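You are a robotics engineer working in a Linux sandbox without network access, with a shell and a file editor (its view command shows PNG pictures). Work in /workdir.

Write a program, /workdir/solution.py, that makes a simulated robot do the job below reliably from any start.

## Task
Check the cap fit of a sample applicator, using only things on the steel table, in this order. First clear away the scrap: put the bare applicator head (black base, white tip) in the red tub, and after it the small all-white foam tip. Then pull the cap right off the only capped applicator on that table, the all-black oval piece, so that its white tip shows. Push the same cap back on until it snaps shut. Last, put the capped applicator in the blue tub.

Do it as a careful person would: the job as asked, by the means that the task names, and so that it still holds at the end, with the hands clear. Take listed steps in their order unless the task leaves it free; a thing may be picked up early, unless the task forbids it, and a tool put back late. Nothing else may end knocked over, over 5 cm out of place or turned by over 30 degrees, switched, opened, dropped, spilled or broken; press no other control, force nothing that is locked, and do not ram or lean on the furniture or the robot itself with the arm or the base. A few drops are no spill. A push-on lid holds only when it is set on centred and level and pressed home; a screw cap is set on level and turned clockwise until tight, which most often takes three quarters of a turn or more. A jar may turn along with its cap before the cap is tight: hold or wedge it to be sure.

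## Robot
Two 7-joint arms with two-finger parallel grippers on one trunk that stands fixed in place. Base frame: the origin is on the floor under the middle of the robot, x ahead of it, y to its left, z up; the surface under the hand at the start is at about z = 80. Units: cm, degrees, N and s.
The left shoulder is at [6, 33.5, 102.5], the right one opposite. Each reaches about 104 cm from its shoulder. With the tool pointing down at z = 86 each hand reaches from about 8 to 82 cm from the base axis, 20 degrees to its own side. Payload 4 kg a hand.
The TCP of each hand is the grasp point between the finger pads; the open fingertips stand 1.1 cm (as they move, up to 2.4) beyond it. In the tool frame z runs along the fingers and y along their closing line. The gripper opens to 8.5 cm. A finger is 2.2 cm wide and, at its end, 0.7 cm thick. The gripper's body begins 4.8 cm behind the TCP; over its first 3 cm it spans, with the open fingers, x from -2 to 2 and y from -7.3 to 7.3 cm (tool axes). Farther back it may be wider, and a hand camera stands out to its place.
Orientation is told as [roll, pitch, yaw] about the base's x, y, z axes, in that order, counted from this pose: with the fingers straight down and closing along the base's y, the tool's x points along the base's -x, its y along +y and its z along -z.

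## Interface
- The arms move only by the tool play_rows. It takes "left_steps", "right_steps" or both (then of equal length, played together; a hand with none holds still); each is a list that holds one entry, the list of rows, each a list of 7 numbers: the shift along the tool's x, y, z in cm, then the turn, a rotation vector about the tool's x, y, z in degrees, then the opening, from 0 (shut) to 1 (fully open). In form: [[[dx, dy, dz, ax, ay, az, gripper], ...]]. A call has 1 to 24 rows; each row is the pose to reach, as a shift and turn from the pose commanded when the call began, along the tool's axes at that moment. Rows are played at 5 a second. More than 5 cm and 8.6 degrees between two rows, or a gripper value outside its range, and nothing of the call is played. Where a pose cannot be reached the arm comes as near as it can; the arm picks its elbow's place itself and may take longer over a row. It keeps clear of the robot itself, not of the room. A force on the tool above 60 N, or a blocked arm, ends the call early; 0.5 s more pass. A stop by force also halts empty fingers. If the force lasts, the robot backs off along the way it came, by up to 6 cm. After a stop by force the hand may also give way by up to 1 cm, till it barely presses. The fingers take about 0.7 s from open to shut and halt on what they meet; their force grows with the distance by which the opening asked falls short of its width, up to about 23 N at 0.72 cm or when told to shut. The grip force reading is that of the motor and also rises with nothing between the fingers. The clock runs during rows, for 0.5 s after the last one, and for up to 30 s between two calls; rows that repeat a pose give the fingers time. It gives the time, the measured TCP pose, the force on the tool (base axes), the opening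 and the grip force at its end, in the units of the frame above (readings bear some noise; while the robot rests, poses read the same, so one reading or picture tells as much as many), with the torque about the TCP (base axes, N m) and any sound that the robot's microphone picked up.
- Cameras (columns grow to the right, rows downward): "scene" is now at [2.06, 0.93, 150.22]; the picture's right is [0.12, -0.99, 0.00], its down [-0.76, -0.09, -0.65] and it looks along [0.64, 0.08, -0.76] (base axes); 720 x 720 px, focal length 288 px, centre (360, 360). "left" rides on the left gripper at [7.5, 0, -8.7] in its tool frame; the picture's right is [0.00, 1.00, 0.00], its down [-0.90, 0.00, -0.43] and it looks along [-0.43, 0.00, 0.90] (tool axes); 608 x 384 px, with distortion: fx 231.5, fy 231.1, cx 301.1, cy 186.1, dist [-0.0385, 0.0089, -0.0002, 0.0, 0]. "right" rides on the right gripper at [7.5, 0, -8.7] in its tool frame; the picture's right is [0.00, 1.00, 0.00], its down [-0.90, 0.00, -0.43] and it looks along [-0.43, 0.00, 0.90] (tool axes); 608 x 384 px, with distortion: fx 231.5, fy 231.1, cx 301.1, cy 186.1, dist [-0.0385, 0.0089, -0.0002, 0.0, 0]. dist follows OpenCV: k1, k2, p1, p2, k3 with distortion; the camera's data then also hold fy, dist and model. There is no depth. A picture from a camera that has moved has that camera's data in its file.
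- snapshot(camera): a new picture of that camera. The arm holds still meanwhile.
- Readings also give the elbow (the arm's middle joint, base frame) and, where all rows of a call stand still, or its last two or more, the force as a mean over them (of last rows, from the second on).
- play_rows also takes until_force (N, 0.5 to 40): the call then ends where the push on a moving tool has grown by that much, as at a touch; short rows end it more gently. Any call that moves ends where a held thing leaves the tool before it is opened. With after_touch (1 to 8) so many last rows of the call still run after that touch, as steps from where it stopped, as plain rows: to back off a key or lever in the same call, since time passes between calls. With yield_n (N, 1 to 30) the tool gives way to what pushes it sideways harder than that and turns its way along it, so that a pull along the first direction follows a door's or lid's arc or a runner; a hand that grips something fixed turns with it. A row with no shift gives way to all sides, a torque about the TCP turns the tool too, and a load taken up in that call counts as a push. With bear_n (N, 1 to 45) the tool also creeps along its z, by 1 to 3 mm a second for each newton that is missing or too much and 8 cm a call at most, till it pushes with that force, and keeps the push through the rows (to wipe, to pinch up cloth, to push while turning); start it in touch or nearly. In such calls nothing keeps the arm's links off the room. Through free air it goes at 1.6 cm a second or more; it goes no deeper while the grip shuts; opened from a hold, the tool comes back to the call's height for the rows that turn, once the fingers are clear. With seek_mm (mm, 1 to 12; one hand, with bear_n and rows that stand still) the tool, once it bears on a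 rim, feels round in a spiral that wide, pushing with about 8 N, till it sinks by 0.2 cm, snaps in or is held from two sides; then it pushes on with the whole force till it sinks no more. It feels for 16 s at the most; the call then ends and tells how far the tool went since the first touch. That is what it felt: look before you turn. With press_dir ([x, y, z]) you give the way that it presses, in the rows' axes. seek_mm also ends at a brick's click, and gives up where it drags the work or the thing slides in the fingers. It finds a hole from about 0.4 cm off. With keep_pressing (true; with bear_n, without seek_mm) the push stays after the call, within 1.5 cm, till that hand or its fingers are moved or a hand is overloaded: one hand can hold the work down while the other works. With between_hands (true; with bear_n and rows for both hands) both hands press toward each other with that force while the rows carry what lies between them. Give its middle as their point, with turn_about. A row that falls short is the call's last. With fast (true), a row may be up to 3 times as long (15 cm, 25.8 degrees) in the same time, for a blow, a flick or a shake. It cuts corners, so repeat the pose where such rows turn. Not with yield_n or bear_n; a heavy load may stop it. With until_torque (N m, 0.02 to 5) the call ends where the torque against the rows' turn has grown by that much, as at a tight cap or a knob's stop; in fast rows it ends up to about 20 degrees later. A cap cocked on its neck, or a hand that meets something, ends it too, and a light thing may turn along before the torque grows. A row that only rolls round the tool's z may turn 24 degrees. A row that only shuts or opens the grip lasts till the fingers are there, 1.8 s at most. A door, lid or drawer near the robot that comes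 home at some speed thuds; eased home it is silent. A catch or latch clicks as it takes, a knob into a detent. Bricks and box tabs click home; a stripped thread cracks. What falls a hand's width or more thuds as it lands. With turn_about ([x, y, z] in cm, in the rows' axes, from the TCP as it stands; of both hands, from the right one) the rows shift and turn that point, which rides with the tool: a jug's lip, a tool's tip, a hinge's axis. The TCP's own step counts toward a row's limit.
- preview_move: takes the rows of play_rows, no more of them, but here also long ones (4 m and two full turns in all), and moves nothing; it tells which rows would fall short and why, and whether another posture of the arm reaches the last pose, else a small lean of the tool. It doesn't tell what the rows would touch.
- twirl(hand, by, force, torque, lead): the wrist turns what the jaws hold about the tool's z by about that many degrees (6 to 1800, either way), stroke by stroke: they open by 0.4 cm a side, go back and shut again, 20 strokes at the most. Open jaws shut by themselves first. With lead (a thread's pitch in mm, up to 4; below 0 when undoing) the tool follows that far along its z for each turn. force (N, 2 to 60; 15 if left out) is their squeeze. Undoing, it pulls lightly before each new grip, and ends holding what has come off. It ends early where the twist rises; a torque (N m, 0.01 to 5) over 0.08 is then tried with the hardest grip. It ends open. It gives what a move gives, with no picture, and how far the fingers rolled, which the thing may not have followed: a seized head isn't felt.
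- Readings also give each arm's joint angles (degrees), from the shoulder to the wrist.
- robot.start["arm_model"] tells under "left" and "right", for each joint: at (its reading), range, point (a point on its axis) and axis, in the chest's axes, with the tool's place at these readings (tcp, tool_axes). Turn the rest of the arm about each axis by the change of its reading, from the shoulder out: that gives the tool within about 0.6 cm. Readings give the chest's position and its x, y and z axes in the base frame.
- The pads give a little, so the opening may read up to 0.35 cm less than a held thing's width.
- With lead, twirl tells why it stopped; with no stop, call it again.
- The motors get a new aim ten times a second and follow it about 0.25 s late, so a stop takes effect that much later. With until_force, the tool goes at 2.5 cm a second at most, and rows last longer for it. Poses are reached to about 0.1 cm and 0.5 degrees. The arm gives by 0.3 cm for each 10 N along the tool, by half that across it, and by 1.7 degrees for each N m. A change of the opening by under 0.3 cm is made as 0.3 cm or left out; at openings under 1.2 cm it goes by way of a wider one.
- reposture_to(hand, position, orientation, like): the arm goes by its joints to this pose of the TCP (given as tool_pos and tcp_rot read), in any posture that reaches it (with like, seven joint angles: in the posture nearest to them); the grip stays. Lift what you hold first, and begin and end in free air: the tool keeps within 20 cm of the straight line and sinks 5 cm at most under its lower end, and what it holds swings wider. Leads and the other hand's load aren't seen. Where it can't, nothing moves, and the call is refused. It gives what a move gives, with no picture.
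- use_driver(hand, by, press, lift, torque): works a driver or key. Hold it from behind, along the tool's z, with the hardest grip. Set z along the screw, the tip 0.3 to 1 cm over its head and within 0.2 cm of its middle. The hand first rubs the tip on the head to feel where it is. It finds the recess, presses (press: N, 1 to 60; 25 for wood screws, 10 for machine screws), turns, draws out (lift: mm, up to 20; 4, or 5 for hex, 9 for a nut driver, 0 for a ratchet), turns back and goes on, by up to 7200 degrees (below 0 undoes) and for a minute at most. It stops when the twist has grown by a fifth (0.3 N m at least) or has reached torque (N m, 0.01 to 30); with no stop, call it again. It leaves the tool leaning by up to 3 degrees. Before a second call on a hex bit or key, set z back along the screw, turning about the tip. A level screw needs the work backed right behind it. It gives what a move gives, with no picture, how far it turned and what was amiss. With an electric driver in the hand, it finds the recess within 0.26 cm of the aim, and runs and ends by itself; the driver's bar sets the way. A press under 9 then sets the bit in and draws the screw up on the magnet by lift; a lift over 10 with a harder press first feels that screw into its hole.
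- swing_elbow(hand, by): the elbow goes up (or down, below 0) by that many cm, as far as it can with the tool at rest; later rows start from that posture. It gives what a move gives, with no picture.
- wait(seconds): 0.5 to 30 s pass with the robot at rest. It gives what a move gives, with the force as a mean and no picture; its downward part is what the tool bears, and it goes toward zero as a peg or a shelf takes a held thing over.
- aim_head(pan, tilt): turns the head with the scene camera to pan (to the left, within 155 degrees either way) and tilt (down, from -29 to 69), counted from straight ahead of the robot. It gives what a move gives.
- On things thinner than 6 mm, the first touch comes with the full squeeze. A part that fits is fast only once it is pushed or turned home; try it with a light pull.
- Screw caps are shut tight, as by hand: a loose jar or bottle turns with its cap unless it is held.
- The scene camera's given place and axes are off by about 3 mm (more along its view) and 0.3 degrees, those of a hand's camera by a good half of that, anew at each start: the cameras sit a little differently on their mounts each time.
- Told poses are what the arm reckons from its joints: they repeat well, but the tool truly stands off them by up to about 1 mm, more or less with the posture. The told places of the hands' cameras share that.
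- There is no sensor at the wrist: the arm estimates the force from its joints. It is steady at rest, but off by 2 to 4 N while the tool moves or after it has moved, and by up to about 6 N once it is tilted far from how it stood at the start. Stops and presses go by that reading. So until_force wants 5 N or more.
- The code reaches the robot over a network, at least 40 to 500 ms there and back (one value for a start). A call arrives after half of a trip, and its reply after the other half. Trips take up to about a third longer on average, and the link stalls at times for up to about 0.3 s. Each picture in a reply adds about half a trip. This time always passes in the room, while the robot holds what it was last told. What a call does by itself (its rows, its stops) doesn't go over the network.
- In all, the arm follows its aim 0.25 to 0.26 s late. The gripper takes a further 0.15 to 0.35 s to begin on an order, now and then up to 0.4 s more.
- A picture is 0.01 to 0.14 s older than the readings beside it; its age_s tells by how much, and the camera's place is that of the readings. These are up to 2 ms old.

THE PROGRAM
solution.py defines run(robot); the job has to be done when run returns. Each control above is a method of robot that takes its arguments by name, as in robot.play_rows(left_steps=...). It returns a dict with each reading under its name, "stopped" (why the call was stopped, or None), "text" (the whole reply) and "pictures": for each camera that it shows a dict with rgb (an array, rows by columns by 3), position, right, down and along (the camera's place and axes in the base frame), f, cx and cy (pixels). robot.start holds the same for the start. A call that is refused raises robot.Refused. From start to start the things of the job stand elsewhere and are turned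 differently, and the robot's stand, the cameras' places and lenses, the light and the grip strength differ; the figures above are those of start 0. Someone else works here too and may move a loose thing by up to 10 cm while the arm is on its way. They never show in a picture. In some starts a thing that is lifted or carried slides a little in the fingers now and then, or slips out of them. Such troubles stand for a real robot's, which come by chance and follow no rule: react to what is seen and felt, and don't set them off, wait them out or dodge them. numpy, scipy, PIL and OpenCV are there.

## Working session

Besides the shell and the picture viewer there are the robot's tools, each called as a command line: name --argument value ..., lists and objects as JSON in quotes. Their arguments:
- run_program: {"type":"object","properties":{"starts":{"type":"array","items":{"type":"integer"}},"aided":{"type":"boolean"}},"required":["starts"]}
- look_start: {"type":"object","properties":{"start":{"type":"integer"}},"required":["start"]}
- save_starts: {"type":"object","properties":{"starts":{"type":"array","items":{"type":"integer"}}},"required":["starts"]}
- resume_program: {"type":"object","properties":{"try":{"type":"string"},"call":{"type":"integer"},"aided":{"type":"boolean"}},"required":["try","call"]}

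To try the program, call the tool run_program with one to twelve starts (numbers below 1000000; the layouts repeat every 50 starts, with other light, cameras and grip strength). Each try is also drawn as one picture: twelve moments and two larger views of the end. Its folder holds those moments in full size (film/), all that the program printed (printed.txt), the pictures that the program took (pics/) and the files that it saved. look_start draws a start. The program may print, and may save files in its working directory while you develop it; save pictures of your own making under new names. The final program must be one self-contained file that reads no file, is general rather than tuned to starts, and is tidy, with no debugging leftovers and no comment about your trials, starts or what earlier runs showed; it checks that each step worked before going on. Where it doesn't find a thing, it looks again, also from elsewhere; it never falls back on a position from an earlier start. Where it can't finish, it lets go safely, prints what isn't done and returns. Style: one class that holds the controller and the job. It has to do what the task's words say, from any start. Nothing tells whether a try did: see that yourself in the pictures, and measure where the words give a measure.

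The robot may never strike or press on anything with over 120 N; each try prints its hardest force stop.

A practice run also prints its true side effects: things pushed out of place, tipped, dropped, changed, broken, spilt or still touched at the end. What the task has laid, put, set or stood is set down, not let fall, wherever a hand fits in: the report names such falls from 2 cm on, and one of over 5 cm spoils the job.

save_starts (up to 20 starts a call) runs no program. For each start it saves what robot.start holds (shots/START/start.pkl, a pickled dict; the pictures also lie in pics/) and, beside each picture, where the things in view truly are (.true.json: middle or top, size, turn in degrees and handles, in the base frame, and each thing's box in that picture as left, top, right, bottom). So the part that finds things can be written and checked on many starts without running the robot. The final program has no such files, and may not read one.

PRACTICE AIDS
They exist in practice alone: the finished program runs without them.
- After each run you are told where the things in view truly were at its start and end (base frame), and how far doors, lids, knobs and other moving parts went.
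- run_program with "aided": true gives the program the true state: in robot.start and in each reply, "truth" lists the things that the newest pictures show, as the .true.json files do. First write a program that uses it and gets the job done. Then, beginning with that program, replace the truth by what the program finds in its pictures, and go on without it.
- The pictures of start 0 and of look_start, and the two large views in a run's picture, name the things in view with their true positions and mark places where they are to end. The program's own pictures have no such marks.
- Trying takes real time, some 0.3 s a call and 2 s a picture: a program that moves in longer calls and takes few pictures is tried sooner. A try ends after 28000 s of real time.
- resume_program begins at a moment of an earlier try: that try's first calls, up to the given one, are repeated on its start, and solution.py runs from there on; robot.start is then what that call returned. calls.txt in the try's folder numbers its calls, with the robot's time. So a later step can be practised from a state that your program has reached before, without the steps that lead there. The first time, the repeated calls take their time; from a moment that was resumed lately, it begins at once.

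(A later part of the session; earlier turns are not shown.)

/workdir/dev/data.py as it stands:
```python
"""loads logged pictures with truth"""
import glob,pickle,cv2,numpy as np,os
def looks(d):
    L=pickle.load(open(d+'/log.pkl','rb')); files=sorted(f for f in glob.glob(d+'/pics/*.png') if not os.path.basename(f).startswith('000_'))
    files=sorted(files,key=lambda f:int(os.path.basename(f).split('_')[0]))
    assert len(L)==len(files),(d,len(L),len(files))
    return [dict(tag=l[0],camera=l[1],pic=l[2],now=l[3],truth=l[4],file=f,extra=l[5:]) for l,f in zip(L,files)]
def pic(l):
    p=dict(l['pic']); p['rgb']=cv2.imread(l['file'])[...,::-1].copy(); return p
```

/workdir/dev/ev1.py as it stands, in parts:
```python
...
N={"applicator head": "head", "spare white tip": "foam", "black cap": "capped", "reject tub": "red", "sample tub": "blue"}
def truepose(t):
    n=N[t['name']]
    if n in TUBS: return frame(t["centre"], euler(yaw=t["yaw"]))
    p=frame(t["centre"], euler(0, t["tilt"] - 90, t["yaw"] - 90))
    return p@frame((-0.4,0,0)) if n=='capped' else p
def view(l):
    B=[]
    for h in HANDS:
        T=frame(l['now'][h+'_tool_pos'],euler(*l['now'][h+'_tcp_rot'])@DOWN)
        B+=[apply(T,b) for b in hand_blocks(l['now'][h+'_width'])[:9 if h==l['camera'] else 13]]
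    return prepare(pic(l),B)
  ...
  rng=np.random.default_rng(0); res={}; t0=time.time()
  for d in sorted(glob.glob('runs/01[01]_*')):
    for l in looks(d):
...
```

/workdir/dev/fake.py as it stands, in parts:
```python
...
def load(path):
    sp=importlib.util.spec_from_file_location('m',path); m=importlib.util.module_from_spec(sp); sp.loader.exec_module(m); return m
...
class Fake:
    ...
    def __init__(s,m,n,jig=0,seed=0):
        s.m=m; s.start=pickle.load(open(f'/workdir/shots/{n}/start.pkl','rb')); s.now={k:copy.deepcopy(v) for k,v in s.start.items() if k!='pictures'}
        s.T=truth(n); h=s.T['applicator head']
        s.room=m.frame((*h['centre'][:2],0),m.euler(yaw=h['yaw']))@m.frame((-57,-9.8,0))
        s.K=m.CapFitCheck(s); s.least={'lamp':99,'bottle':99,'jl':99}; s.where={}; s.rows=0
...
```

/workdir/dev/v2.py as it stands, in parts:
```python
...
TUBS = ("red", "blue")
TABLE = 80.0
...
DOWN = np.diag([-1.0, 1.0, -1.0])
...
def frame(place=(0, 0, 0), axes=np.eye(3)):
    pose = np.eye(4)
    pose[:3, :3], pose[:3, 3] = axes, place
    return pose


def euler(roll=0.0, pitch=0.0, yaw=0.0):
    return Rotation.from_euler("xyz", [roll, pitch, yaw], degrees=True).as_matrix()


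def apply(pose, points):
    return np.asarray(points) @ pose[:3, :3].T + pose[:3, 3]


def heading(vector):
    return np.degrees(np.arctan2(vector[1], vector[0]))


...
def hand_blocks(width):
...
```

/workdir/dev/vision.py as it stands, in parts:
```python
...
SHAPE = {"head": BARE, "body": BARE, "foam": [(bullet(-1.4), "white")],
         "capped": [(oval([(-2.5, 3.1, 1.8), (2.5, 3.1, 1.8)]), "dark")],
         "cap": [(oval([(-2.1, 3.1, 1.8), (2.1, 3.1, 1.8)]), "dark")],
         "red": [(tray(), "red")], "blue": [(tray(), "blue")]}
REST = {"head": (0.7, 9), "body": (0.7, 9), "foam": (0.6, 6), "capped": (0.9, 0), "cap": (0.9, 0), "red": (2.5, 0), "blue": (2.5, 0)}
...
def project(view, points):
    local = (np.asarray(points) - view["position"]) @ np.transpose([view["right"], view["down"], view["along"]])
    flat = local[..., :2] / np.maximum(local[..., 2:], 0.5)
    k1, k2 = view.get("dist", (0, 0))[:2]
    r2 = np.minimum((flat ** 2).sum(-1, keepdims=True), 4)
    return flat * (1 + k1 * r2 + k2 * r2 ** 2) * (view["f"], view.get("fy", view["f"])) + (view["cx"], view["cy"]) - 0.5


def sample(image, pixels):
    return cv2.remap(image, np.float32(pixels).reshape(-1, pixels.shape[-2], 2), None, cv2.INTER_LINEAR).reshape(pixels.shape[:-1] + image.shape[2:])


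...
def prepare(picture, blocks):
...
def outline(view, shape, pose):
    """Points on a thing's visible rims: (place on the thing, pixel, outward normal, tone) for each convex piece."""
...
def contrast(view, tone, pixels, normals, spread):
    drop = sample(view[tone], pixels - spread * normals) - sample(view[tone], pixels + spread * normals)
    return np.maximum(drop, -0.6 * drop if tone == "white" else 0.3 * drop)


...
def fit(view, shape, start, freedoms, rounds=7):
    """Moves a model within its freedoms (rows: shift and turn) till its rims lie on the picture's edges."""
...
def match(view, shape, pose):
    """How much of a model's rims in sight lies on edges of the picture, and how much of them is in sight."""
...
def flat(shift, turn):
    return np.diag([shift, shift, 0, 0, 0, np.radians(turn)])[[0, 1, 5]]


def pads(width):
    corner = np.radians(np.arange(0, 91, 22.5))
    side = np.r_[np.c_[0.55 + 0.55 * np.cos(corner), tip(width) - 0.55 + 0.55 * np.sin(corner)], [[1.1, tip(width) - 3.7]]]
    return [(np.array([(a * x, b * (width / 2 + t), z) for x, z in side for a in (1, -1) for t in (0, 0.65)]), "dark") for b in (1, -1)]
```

```bash
cd /workdir && cat > /tmp/cal2.py <<'E'
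import sys,time; sys.path.insert(0,'dev')
from ev1 import *
ims=[]
def cal(p,now,h,show=False):
    T=frame(now[h+'_tool_pos'],euler(*now[h+'_tcp_rot'])@DOWN); w=now[h+'_width']
    v=prepare(p,[apply(T,b) for i,b in enumerate(hand_blocks(w)[:8]) if i%4 in (1,3)]); S=pads(w)
    A=np.array([p['right'],p['down'],p['along']])
    q=fit(v,S,T,np.c_[A*[[0.2],[0.2],[0.25]],np.zeros((3,3))],rounds=9); s=match(v,S,q)[0]
    if show:
        im=cv2.resize((255*(v['rgb'][190:330,150:450,::-1]*(0.7+0.3*v['free'][190:330,150:450,None])/255.)**0.6).astype(np.uint8),None,fx=2,fy=2,interpolation=cv2.INTER_CUBIC)
        for _,px,_,_ in outline(v,S,q):
            for c in px: cv2.circle(im,tuple(((c-(150,190)+0.5)*2).astype(int)),1,(0,255,255),-1)
        cv2.putText(im,'%.2f'%s,(5,20),0,0.6,(0,0,255),2); ims.append(im)
    return np.r_[A@(q[:3,3]-T[:3,3]),s]
import json
for d in sorted(glob.glob('runs/01[01]_*')):
    offs=[]
    for l in looks(d):
        w=l['tag'].split()
        if w[0] not in ('hover','near','survey'): continue
        offs.append(cal(pic(l),l['now'],'right',d.endswith(('53','t16')) and len(offs)<6))
    offs=np.array(offs); n=int(d.split('start')[1]); st=''
    if n<50:
        S=pickle.load(open(f'shots/{n}/start.pkl','rb')); st=cal(S['pictures']['right'],S,'right').round(2)
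    print(d[5:].ljust(12),'off',np.median(offs,0).round(2),'sd',offs.std(0)[:3].round(2),'best',offs[offs[:,3].argmax()].round(2),'first',offs[0].round(2),st)
cv2.imwrite('view/a.png',np.vstack([np.hstack(ims[i:i+3]) for i in range(0,12,3)]))
E
OMP_NUM_THREADS=1 python3 /tmp/cal2.py
```

```text
010_start1   off [ 0.15 -0.34 -0.01  0.98] sd [0.1  0.03 0.07] best [ 0.18 -0.33 -0.15  1.  ] first [ 0.23 -0.35  0.01  0.99] [ 0.1  -0.15  0.02  0.93]
010_start13  off [ 0.04 -0.06  0.12  1.  ] sd [0.03 0.05 0.06] best [ 0.04 -0.01  0.12  1.  ] first [ 0.01 -0.06  0.23  1.  ] [-0.03 -0.01  0.18  0.88]
010_start16  off [ 0.25 -0.14  0.09  0.89] sd [0.06 0.07 0.06] best [ 0.3  -0.06  0.1   0.98] first [ 0.28 -0.1   0.14  0.96] [ 0.19 -0.    0.06  0.91]
010_start17  off [-0.02  0.    0.06  1.  ] sd [0.05 0.04 0.06] best [-0.05  0.02  0.11  1.  ] first [-0.05  0.02  0.11  1.  ] [-0.14 -0.02  0.11  0.91]
010_start20  off [ 0.23 -0.47  0.17  0.94] sd [0.03 0.07 0.06] best [ 0.24 -0.47  0.08  0.97] first [ 0.3  -0.35  0.23  0.9 ] [ 0.23 -0.32  0.19  0.95]
010_start28  off [-0.03 -0.04  0.34  0.98] sd [0.06 0.05 0.04] best [ 0.   -0.05  0.34  1.  ] first [-0.02 -0.03  0.35  1.  ] [0.07 0.11 0.34 0.88]
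010_start30  off [ 0.1   0.06 -0.06  1.  ] sd [0.06 0.01 0.03] best [ 0.13  0.08 -0.04  1.  ] first [ 0.13  0.08 -0.04  1.  ] [0.14 0.22 0.03 0.96]
010_start46  off [-0.    0.05 -0.13  1.  ] sd [0.06 0.06 0.07] best [-0.07  0.07 -0.11  1.  ] first [-0.02  0.16 -0.02  0.95] [ 0.05  0.2  -0.1   0.97]
010_start48  off [-0.18  0.11 -0.03  1.  ] sd [0.03 0.03 0.05] best [-0.17  0.06 -0.01  1.  ] first [-0.23  0.14 -0.06  0.99] [-0.16 -0.05 -0.12  0.91]
010_start6   off [-0.12 -0.3  -0.31  1.  ] sd [0.02 0.02 0.03] best [-0.13 -0.28 -0.25  1.  ] first [-0.13 -0.28 -0.25  1.  ] [-0.07 -0.14 -0.3   0.88]
010_start8   off [ 0.22 -0.32 -0.22  0.99] sd [0.05 0.05 0.03] best [ 0.09 -0.37 -0.23  1.  ] first [ 0.22 -0.29 -0.23  0.99] [ 0.13 -0.23 -0.24  0.97]
010_start9   off [-0.16 -0.15 -0.13  1.  ] sd [0.03 0.02 0.06] best [-0.2  -0.13 -0.1   1.  ] first [-0.17 -0.18 -0.14  1.  ] [-0.06 -0.01 -0.17  0.99]
011_start52  off [ 0.03 -0.23 -0.07  1.  ] sd [0.03 0.03 0.08] best [ 0.05 -0.21 -0.07  1.  ] first [-0.01 -0.21 -0.04  0.96] 
011_start53  off [-0.02 -0.18 -0.34  1.  ] sd [0.02 0.03 0.04] best [-0.01 -0.18 -0.32  1.  ] first [-0.07 -0.21 -0.33  0.87] 
011_start54  off [ 0.12  0.   -0.05  1.  ] sd [0.02 0.02 0.07] best [ 0.12  0.02 -0.05  1.  ] first [ 0.1  -0.   -0.15  0.96] 
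011_start55  off [ 0.3  -0.06  0.19  0.91] sd [0.02 0.07 0.05] best [0.29 0.01 0.15 0.98] first [ 0.3  -0.17  0.19  0.91] 
011_start57  off [-0.18  0.14  0.11  0.99] sd [0.01 0.04 0.05] best [-0.18  0.17  0.07  1.  ] first [-0.17  0.2   0.15  0.83] 
011_start60  off [-0.02 -0.12 -0.03  1.  ] sd [0.02 0.05 0.03] best [-0.02 -0.12 -0.08  1.  ] first [-0.02 -0.02  0.04  0.98] 
011_start61  off [ 0.1  -0.01 -0.1   0.88] sd [0.08 0.08 0.04] best [ 0.1   0.01 -0.12  1.  ] first [-0.06 -0.16 -0.1   0.88] 
011_start62  off [ 0.15 -0.19 -0.24  0.99] sd [0.03 0.03 0.04] best [ 0.08 -0.24 -0.24  1.  ] first [ 0.14 -0.19 -0.24  0.98] 
011_start63  off [ 0.11 -0.17 -0.04  1.  ] sd [0.04 0.06 0.16] best [ 0.11 -0.17 -0.05  1.  ] first [ 0.22 -0.06  0.41  0.67] 
011_start64  off [-0.14 -0.33  0.22  0.98] sd [0.03 0.05 0.07] best [-0.1  -0.33  0.18  1.  ] first [-0.16 -0.3   0.32  0.8 ] 
011_start65  off [-0.17  0.14  0.15  0.99] sd [0.09 0.06 0.04] best [-0.18  0.16  0.07  1.  ] first [-0.06  0.24  0.15  0.89] 
011_start98  off [-0.02 -0.01 -0.14  1.  ] sd [0.03 0.03 0.06] best [-0.01 -0.   -0.14  1.  ] first [ 0.03  0.02 -0.13  0.89] 
```

View /workdir/view/a.png

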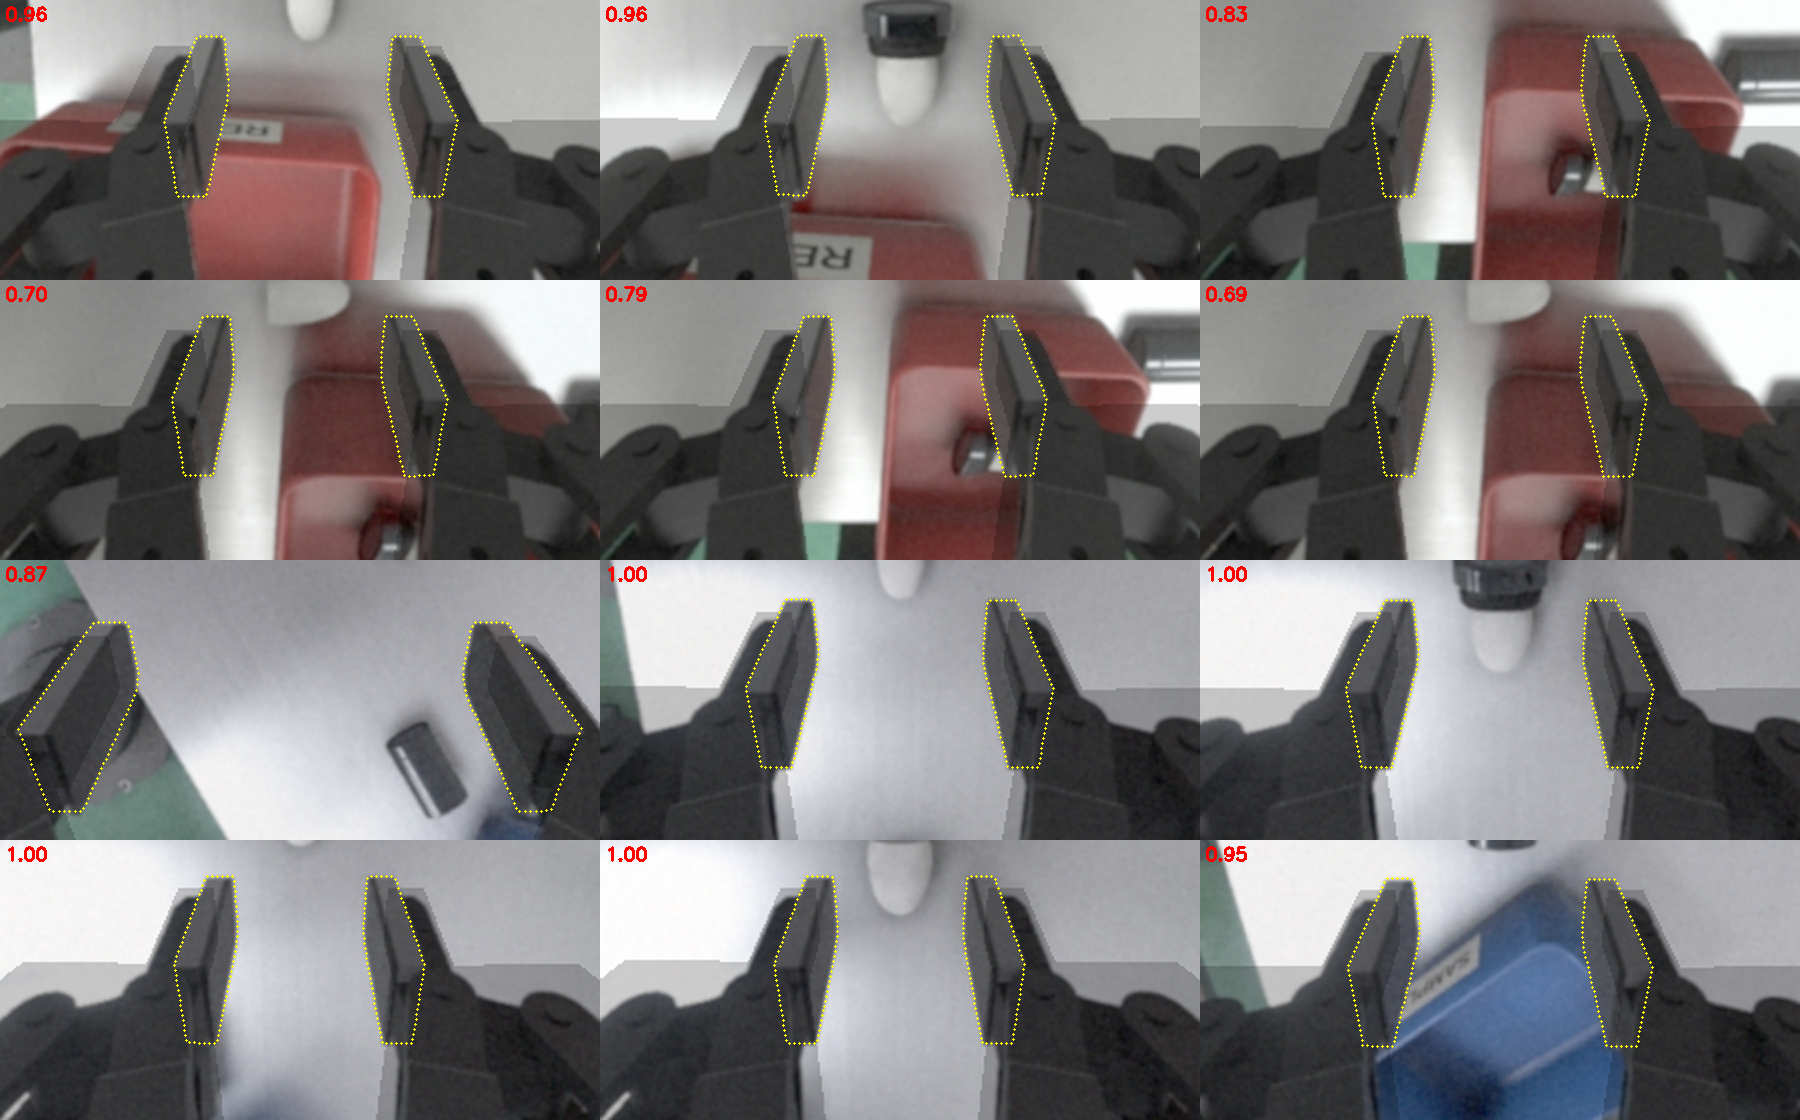

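```bash
cd /workdir && cat >> dev/vision.py <<'E'


def candidates(view, name, centre, radius):
    """Places on the table that stand out from their surroundings in the thing's tone, the plainest first."""
    points, tone = SHAPE[name][0]
    size = np.ptp(points[:, :2], axis=0).max()
    cell, count = size / 10, int(radius * 10 / size) + 10
    grid = np.stack(np.meshgrid(*[np.arange(-count, count + 1) * cell] * 2, [TABLE + REST[name][0]]), -1)[:, :, 0] + (*centre[:2], 0)
    pixels = project(view, grid)
    free = sample(view["free"], pixels) * ((grid - view["position"]) @ view["along"] > 2)
    weight = cv2.GaussianBlur(free, (0, 0), 1.6)
    plan = cv2.GaussianBlur(sample(view[tone], pixels) * free, (0, 0), 1.6) / (weight + 1e-3)
    around = np.where(weight > 0.3, plan, np.nan)
    ring = [np.roll(around, np.round(8 * euler(yaw=a)[:2, 0]).astype(int), (0, 1)) for a in range(0, 360, 30)]
    drop = np.sort(np.nan_to_num(plan - ring, nan=0.5), 0)[2:6].mean(0) * (free > 0.5)
    peaks = (drop == cv2.dilate(drop, np.ones((7, 7)))) & (drop > 0.3) & (np.linalg.norm(grid[..., :2] - centre[:2], axis=-1) < radius)
    return grid[peaks][np.argsort(-drop[peaks])]


def surroundings(view, pose):
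    ring = pose[:3, 3] + np.array([r * euler(yaw=a)[:, 0] for r in (3.0, 3.6, 4.2) for a in range(0, 360, 15)]).reshape(3, -1, 3)
    pixels = project(view, ring)
    rgb, free = sample(view["rgb"], pixels), sample(view["free"], pixels).min(0) > 0.5
    value = rgb.max(2)
    smooth = np.ptp(value, axis=0) / (value.mean(0) + 15) < 0.15
    grey = np.ptp(rgb[1], axis=1) / (value[1] + 15) < 0.2
    return smooth[free].mean() if free.any() else 0, grey[free].mean() if free.any() else 0, np.median(value)


def find(view, name, centre, radius, most=5):
    shape, (height, pitch) = SHAPE[name], REST[name]
    points = shape[0][0]
    size = np.ptp(points[:, :2], axis=0).max()
    found = []
    for place in candidates(view, name, centre, radius)[:most]:
        spread = 1 + 0.12 * size * view["f"] / np.linalg.norm(place - view["position"])
        poses = [frame(place, euler(0, pitch, yaw)) @ frame(-points.mean(0) * (1, 0, 0) * (len(shape) > 1)) for yaw in range(0, 360 if pitch else 180, 20)]
        merits = [sum((np.tanh(0.5 * contrast(view, tone, pixels[None], normals, spread)) * sample(view["free"], pixels[None])).mean()
                      for _, pixels, normals, tone in outline(view, shape, pose)) for pose in poses]
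        pose = fit(view, shape, poses[int(np.argmax(merits))], flat(0.17 * size, 15))
        found.append((*match(view, shape, pose), pose))
    return found
E
cat > dev/ev2.py <<'E'
import sys,time; sys.path.insert(0,'dev')
from ev1 import *
import json
def truths(T):
    out={}
    for t in T:
        if t['name'] in N: out[N[t['name']]]=truepose(t)
        if t['name']=='capped applicator' and 'capped' not in out: out['capped']=frame(t["centre"], euler(0, t["tilt"] - 90, t["yaw"] - 90))@frame((0.3,0,0))
    return out
def items(tags):
    for d in sorted(glob.glob('runs/01[01]_*')):
        L=looks(d); tr={}
        for l in L:
            tr=dict(tr,**truths(l['truth']))
            if l['tag'].split()[0] in tags: yield l,tr
if __name__=='__main__':
  R=[];t0=time.time()
  for l,tr in items(sys.argv[1].split(',')):
    v=view(l); here=truths(l['truth']); w=l['tag'].split()
    focus=1.4*np.array([42,0,0])
    for n in ('red','blue','head','foam','capped'):
        if w[0] in('hover','near') and n!=w[1]: continue
        c=focus if n in TUBS else (tr['red'][:3,3]+tr['blue'][:3,3])/2
        F=find(v,n,c,80 if n in TUBS else 50) if w[0] not in('hover','near') else find(v,n,tr[n][:3,3],14)
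        hit=False
        for k,(s,seen,p) in enumerate(F):
            e=np.linalg.norm(p[:2,3]-tr[n][:2,3]) if n in tr else 99; a=(heading(p[:3,0])-heading(tr[n][:3,0])) if n in tr else 0
            a=abs((a+180)%360-180) if n in('head','foam') else abs((a+90)%180-90)
            other=[m for m in tr if m!=n and m not in TUBS and n not in TUBS and np.linalg.norm(p[:2,3]-tr[m][:2,3])<3]
            ok=e<2.2; hit|=ok
            R.append(dict(n=n,ok=ok,e=e,a=a,s=s,seen=seen,k=k,sur=surroundings(v,p),file=l['file'],tag=w[0],px=project(v,p[:3,3]),other=other,p=p[:3,3]))
        if not hit and n in here and w[0]!='end': print('MISS',n,l['file'])
  print(time.time()-t0); pickle.dump(R,open('/tmp/R_%s.pkl'%sys.argv[1],'wb'))
  for n in ('red','blue','head','foam','capped'):
    T=[r for r in R if r['n']==n and r['ok'] and (r['tag']!='end' or n in TUBS) and r['seen']>0.4]; F=sorted([r for r in R if r['n']==n and not r['ok'] and r['seen']>0.4],key=lambda r:-r['s'])
    if not T: continue
    print(n,len(T),'low',[(round(r['s'],2),r['file'][9:17]) for r in sorted(T,key=lambda r:r['s'])[:3]],'ang',sorted(round(r['a']) for r in T)[-4:],'rank',max(r['k'] for r in T),'sur min',np.min([r['sur'] for r in T],0).round(2))
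    for r in [r for r in F if not r['other']][:5]: print('    false %.2f seen %.2f'%(r['s'],r['seen']),np.round(r['sur'],2),r['file'][5:],r['px'].round(),r['p'].round())
    print('    other',[(round(r['s'],2),r['other'][0]) for r in F if r['other']][:6])
E
export OMP_NUM_THREADS=1; python3 dev/ev2.py parked,end > /tmp/o1 & python3 dev/ev2.py survey,hover,near; wait; echo; cat /tmp/o1
```

```text
MISS head runs/010_start16/pics/008_right.png
MISS head runs/010_start17/pics/008_right.png
MISS head runs/010_start20/pics/008_right.png
MISS foam runs/010_start20/pics/030_right.png
MISS head runs/010_start30/pics/008_right.png
MISS head runs/010_start48/pics/010_right.png
MISS head runs/010_start6/pics/009_right.png
MISS head runs/010_start6/pics/011_right.png
MISS foam runs/010_start6/pics/030_right.png
MISS blue runs/011_start52/pics/007_right.png
MISS blue runs/011_start53/pics/007_right.png
MISS head runs/011_start53/pics/010_right.png
MISS capped runs/011_start54/pics/007_right.png
MISS head runs/011_start54/pics/010_right.png
MISS foam runs/011_start55/pics/008_right.png
MISS capped runs/011_start55/pics/008_right.png
MISS head runs/011_start55/pics/013_right.png
MISS blue runs/011_start57/pics/009_right.png
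MISS foam runs/011_start57/pics/009_right.png
MISS blue runs/011_start60/pics/007_right.png
MISS red runs/011_start61/pics/007_right.png
MISS foam runs/011_start61/pics/032_right.png
MISS red runs/011_start62/pics/007_right.png
MISS blue runs/011_start62/pics/007_right.png
MISS head runs/011_start62/pics/010_right.png
MISS red runs/011_start63/pics/007_right.png
MISS red runs/011_start65/pics/008_right.png
MISS foam runs/011_start65/pics/035_right.png
MISS red runs/011_start98/pics/007_right.png
MISS capped runs/011_start98/pics/007_right.png
22.90441608428955
red 7 low [(np.float32(0.94), 'start53/'), (np.float32(0.96), 'start54/'), (np.float32(0.97), 'start57/')] ang [1, 1, 2, 2] rank 0 sur min [0.18 0.   0.  ]
    false 0.60 seen 0.68 [  0.71   0.   115.03] 011_start62/pics/007_right.png [478.  53.] [85. 22. 82.]
    false 0.55 seen 0.74 [ 0.5   0.   60.68] 011_start61/pics/007_right.png [192. 237.] [ 65. -44.  82.]
    false 0.43 seen 0.49 [  1.     1.   150.54] 011_start52/pics/007_right.png [550.  46.] [102.  -3.  82.]
    false 0.38 seen 0.42 [  0.92   1.   160.91] 011_start60/pics/007_right.png [604. 234.] [ 95. -21.  82.]
    false 0.31 seen 0.49 [  1.     1.   198.99] 011_start54/pics/007_right.png [589. 218.] [ 75. -26.  82.]
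    other []
blue 5 low [(np.float32(0.92), 'start65/'), (np.float32(0.97), 'start63/'), (np.float32(0.99), 'start61/')] ang [0, 1, 2, 3] rank 1 sur min [ 0.33  0.   74.17]
    false 0.79 seen 0.42 [ 1.    0.   85.16] 011_start55/pics/008_right.png [ 77. 258.] [42. 18. 82.]
    false 0.68 seen 0.64 [  1.     0.   106.03] 011_start65/pics/008_right.png [113. 235.] [ 54. -15.  82.]
    false 0.60 seen 0.66 [  1.     0.   111.84] 011_start98/pics/007_right.png [ 94. 231.] [49. 22. 82.]
    false 0.60 seen 0.66 [  1.     0.   111.88] 011_start98/pics/007_right.png [ 94. 232.] [49. 22. 82.]
    false 0.59 seen 0.66 [  1.     0.   111.87] 011_start98/pics/007_right.png [ 94. 232.] [49. 22. 82.]
    other []
head 71 low [(np.float32(0.37), 'start63/'), (np.float32(0.42), 'start17/'), (np.float32(0.42), 'start62/')] ang [162, 164, 178, 178] rank 4 sur min [ 0.44  0.71 88.22]
    false 0.84 seen 1.00 [  0.46   0.5  126.87] 011_start55/pics/008_right.png [535.  52.] [ 95. -18.  80.]
    false 0.83 seen 1.00 [ 0.5   1.   67.91] 011_start65/pics/008_right.png [275. 247.] [ 41. -32.  80.]
    false 0.82 seen 1.00 [  0.68   0.41 122.71] 011_start64/pics/009_right.png [573. 133.] [ 67. -67.  80.]
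    false 0.77 seen 1.00 [ 0.58  1.   64.68] 011_start64/pics/009_right.png [189. 164.] [ 39. -27.  80.]
    false 0.75 seen 1.00 [ 0.71  1.   75.93] 011_start63/pics/007_right.png [249. 243.] [52.  1. 80.]
    other [(np.float32(0.89), 'capped'), (np.float32(0.82), 'capped'), (np.float32(0.8), 'capped'), (np.float32(0.79), 'capped'), (np.float32(0.78), 'capped'), (np.float32(0.78), 'capped')]
foam 58 low [(np.float32(0.52), 'start54/'), (np.float32(0.62), 'start57/'), (np.float32(0.72), 'start28/')] ang [158, 160, 162, 166] rank 4 sur min [ 0.33  0.75 77.96]
    false 1.00 seen 0.63 [  0.84   1.   186.38] 010_start20/pics/030_right.png [264. 225.] [60. -4. 81.]
    false 0.99 seen 0.42 [  0.88   1.   148.03] 011_start64/pics/034_right.png [242. 230.] [ 49. -41.  81.]
    false 0.99 seen 1.00 [  0.16   0.21 101.84] 011_start60/pics/007_right.png [580. 131.] [101. -10.  81.]
    false 0.97 seen 0.54 [  1.     1.   202.58] 010_start20/pics/028_right.png [258. 214.] [59. -6. 81.]
    false 0.97 seen 1.00 [  0.12   0.18 104.45] 011_start60/pics/007_right.png [589. 149.] [101. -12.  81.]
    other [(np.float32(1.0), 'head'), (np.float32(1.0), 'head'), (np.float32(1.0), 'head'), (np.float32(1.0), 'head'), (np.float32(1.0), 'head'), (np.float32(1.0), 'head')]
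capped 75 low [(np.float32(0.38), 'start57/'), (np.float32(0.39), 'start16/'), (np.float32(0.39), 'start65/')] ang [88, 89, 90, 90] rank 4 sur min [ 0.12  0.62 74.86]
    false 0.79 seen 1.00 [  0.38   0.5  114.6 ] 011_start55/pics/008_right.png [495.  36.] [ 94. -12.  81.]
    false 0.72 seen 1.00 [ 0.59  1.   66.14] 011_start98/pics/007_right.png [252. 283.] [52.  3. 81.]
    false 0.69 seen 0.89 [  0.47   0.71 114.4 ] 011_start53/pics/051_right.png [313. 230.] [ 63. -17.  81.]
    false 0.67 seen 0.92 [ 0.83  0.58 91.9 ] 010_start28/pics/045_right.png [258. 290.] [ 48. -11.  81.]
    false 0.66 seen 1.00 [ 0.32  0.63 86.94] 011_start53/pics/007_right.png [580. 164.] [ 95. -10.  81.]
    other [(np.float32(0.66), 'head'), (np.float32(0.51), 'head'), (np.float32(0.51), 'head'), (np.float32(0.41), 'head'), (np.float32(0.39), 'head'), (np.float32(0.39), 'head')]

MISS foam runs/010_start16/pics/005_scene.png
MISS foam runs/010_start17/pics/005_scene.png
MISS head runs/010_start20/pics/005_scene.png
MISS foam runs/010_start28/pics/005_scene.png
MISS red runs/010_start8/pics/005_scene.png
MISS foam runs/011_start54/pics/005_scene.png
MISS foam runs/011_start98/pics/005_scene.png
22.15281915664673
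red 55 low [(np.float32(0.48), 'start48/'), (np.float32(0.52), 'start60/'), (np.float32(0.53), 'start46/')] ang [6, 56, 60, 88] rank 1 sur min [ 0.17  0.   56.46]
    false 0.73 seen 1.00 [ 0.75  0.   79.22] 010_start8/pics/005_scene.png [350. 339.] [79.  4. 82.]
    false 0.70 seen 1.00 [ 0.62  0.   69.03] 010_start8/pics/098_scene.png [350. 339.] [79.  4. 82.]
    false 0.70 seen 1.00 [ 1.   1.  67.2] 010_start30/pics/097_scene.png [259. 481.] [36. 16. 82.]
    false 0.69 seen 1.00 [ 1.   1.  87.5] 010_start17/pics/005_scene.png [288. 472.] [36. 17. 82.]
    false 0.69 seen 1.00 [ 1.    1.   87.04] 010_start17/pics/099_scene.png [288. 472.] [36. 17. 82.]
    other []
blue 57 low [(np.float32(0.53), 'start62/'), (np.float32(0.55), 'start57/'), (np.float32(0.57), 'start64/')] ang [56, 60, 60, 84] rank 1 sur min [ 0.29  0.   31.74]
    false 0.64 seen 1.00 [ 1.   0.  51.1] 010_start30/pics/005_scene.png [ 72. 583.] [21. 48. 82.]
    false 0.62 seen 1.00 [ 0.67  0.17 44.2 ] 010_start30/pics/097_scene.png [359. 340.] [ 79. -11.  82.]
    false 0.61 seen 1.00 [ 0.58  0.25 57.57] 010_start20/pics/095_scene.png [430. 343.] [ 74. -29.  82.]
    false 0.61 seen 1.00 [ 0.42  0.25 35.79] 011_start61/pics/100_scene.png [431. 356.] [ 49. -62.  82.]
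    false 0.59 seen 1.00 [ 0.71  0.21 97.9 ] 011_start53/pics/005_scene.png [550. 436.] [ 38. -52.  82.]
    other []
head 23 low [(np.float32(0.89), 'start53/'), (np.float32(0.9), 'start17/'), (np.float32(0.97), 'start54/')] ang [5, 5, 5, 8] rank 1 sur min [ 0.92  1.   85.25]
    false 1.00 seen 1.00 [ 0.38  0.75 80.92] 010_start46/pics/094_scene.png [396. 325.] [ 63. -71.  80.]
    false 1.00 seen 1.00 [ 0.58  0.75 79.03] 011_start55/pics/005_scene.png [348. 316.] [ 95. -12.  80.]
    false 1.00 seen 1.00 [ 0.46  0.75 93.43] 011_start55/pics/005_scene.png [361. 316.] [ 94. -16.  80.]
    false 1.00 seen 1.00 [ 0.62  0.75 77.67] 011_start55/pics/103_scene.png [348. 316.] [ 95. -12.  80.]
    false 1.00 seen 1.00 [ 0.42  0.75 92.12] 011_start55/pics/103_scene.png [361. 316.] [ 94. -16.  80.]
    other [(np.float32(1.0), 'foam'), (np.float32(0.97), 'foam'), (np.float32(0.96), 'capped'), (np.float32(0.96), 'capped'), (np.float32(0.96), 'capped'), (np.float32(0.93), 'foam')]
foam 19 low [(np.float32(1.0), 'start1/p'), (np.float32(1.0), 'start13/'), (np.float32(1.0), 'start20/')] ang [156, 156, 170, 175] rank 4 sur min [ 1.    0.88 87.1 ]
    false 1.00 seen 1.00 [ 0.38  0.71 76.99] 010_start1/pics/005_scene.png [368. 317.] [97. -7. 81.]
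    false 1.00 seen 1.00 [ 0.75  0.38 81.75] 010_start1/pics/005_scene.png [339. 355.] [75.  5. 81.]
    false 1.00 seen 1.00 [ 0.46  0.42 90.26] 010_start1/pics/005_scene.png [379. 314.] [ 98. -11.  81.]
    false 1.00 seen 1.00 [ 0.29  0.71 75.12] 010_start1/pics/097_scene.png [368. 317.] [97. -7. 81.]
    false 1.00 seen 1.00 [ 0.46  0.38 90.65] 010_start1/pics/097_scene.png [379. 314.] [ 98. -11.  81.]
    other [(np.float32(1.0), 'head'), (np.float32(1.0), 'head'), (np.float32(1.0), 'head'), (np.float32(1.0), 'head'), (np.float32(1.0), 'head'), (np.float32(1.0), 'head')]
capped 24 low [(np.float32(1.0), 'start1/p'), (np.float32(1.0), 'start13/'), (np.float32(1.0), 'start16/')] ang [4, 4, 4, 4] rank 0 sur min [ 0.62  0.88 79.4 ]
    false 1.00 seen 1.00 [  0.54   0.83 156.32] 010_start13/pics/098_scene.png [374. 272.] [140. -11.  81.]
    false 1.00 seen 1.00 [  0.38   0.83 131.59] 010_start46/pics/005_scene.png [394. 277.] [ 91. -95.  81.]
    false 1.00 seen 1.00 [  0.38   0.83 131.77] 010_start46/pics/094_scene.png [394. 277.] [ 91. -95.  81.]
    false 0.99 seen 1.00 [ 0.29  0.67 83.27] 011_start55/pics/005_scene.png [349. 318.] [ 93. -12.  81.]
    false 0.98 seen 1.00 [ 0.29  0.83 77.44] 010_start16/pics/111_scene.png [350. 329.] [ 88. -11.  81.]
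    other [(np.float32(1.0), 'head'), (np.float32(0.96), 'head'), (np.float32(0.95), 'foam'), (np.float32(0.94), 'head'), (np.float32(0.88), 'head'), (np.float32(0.88), 'head')]
```

```bash
cd /workdir && cat > dev/show.py <<'E'
import cv2,numpy as np
def crop(m,v,items,centre,half=50,size=300,label='',gam=0.7):
    c=np.round(centre).astype(int); k=size/(2*half)
    M=np.array([[k,0,-k*(c[0]-half)+k/2-0.5],[0,k,-k*(c[1]-half)+k/2-0.5]])
    im=cv2.warpAffine((255*(np.clip(v['rgb'][...,::-1],0,255)*(0.8+0.2*v['free'][...,None])/255.)**gam).astype(np.uint8),M,(size,size),flags=cv2.INTER_CUBIC)
    for shape,p,col in items:
        for _,px,_,_ in m.outline(v,shape,p):
            for q in px: cv2.circle(im,tuple((M@np.r_[q,1]).round().astype(int).tolist()),1,col,-1)
    for i,t in enumerate(label.split('\n')): cv2.putText(im,t,(3,14+15*i),0,0.45,(0,0,255),1)
    return im
def sheet(ims,out,cols=6):
    ims=list(ims)
    while len(ims)%cols: ims.append(ims[0]*0)
    cv2.imwrite(out,np.vstack([np.hstack(ims[i:i+cols]) for i in range(0,len(ims),cols)]))
E
cat > /tmp/dbg.py <<'E'
import sys; sys.path.insert(0,'dev')
from ev2 import *; from show import *; import vision
want={'010_start16/pics/008':'head','010_start17/pics/008':'head','010_start6/pics/011':'head','010_start20/pics/030':'foam','010_start6/pics/030':'foam','011_start61/pics/032':'foam','011_start65/pics/035':'foam','011_start57/pics/034':'foam','011_start57/pics/009':'foam','011_start55/pics/008':'foam','010_start16/pics/005':'foam','010_start17/pics/005':'foam','010_start20/pics/005':'head','010_start28/pics/005':'foam','010_start8/pics/005':'red','011_start54/pics/005':'foam','011_start98/pics/005':'foam','011_start53/pics/005':'head'}
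ims=[]
for l,tr in items(['parked','survey','hover','near']):
    for k,n in want.items():
        if k in l['file']:
            v=view(l); F=find(v,n,tr[n][:3,3],14)
            ims.append(crop(vision,v,[(SHAPE[n],p,(0,255,255) if i else (0,255,0)) for i,(s,se,p) in enumerate(F[:3])],project(v,tr[n][:3,3]),75 if l['camera']!='scene' else 35,label=k[4:]+' '+n+'\n'+' '.join('%.2f'%f[0] for f in F)))
sheet(ims,'view/a.png')
E
OMP_NUM_THREADS=1 python3 /tmp/dbg.py
```

```text
(no output)
```

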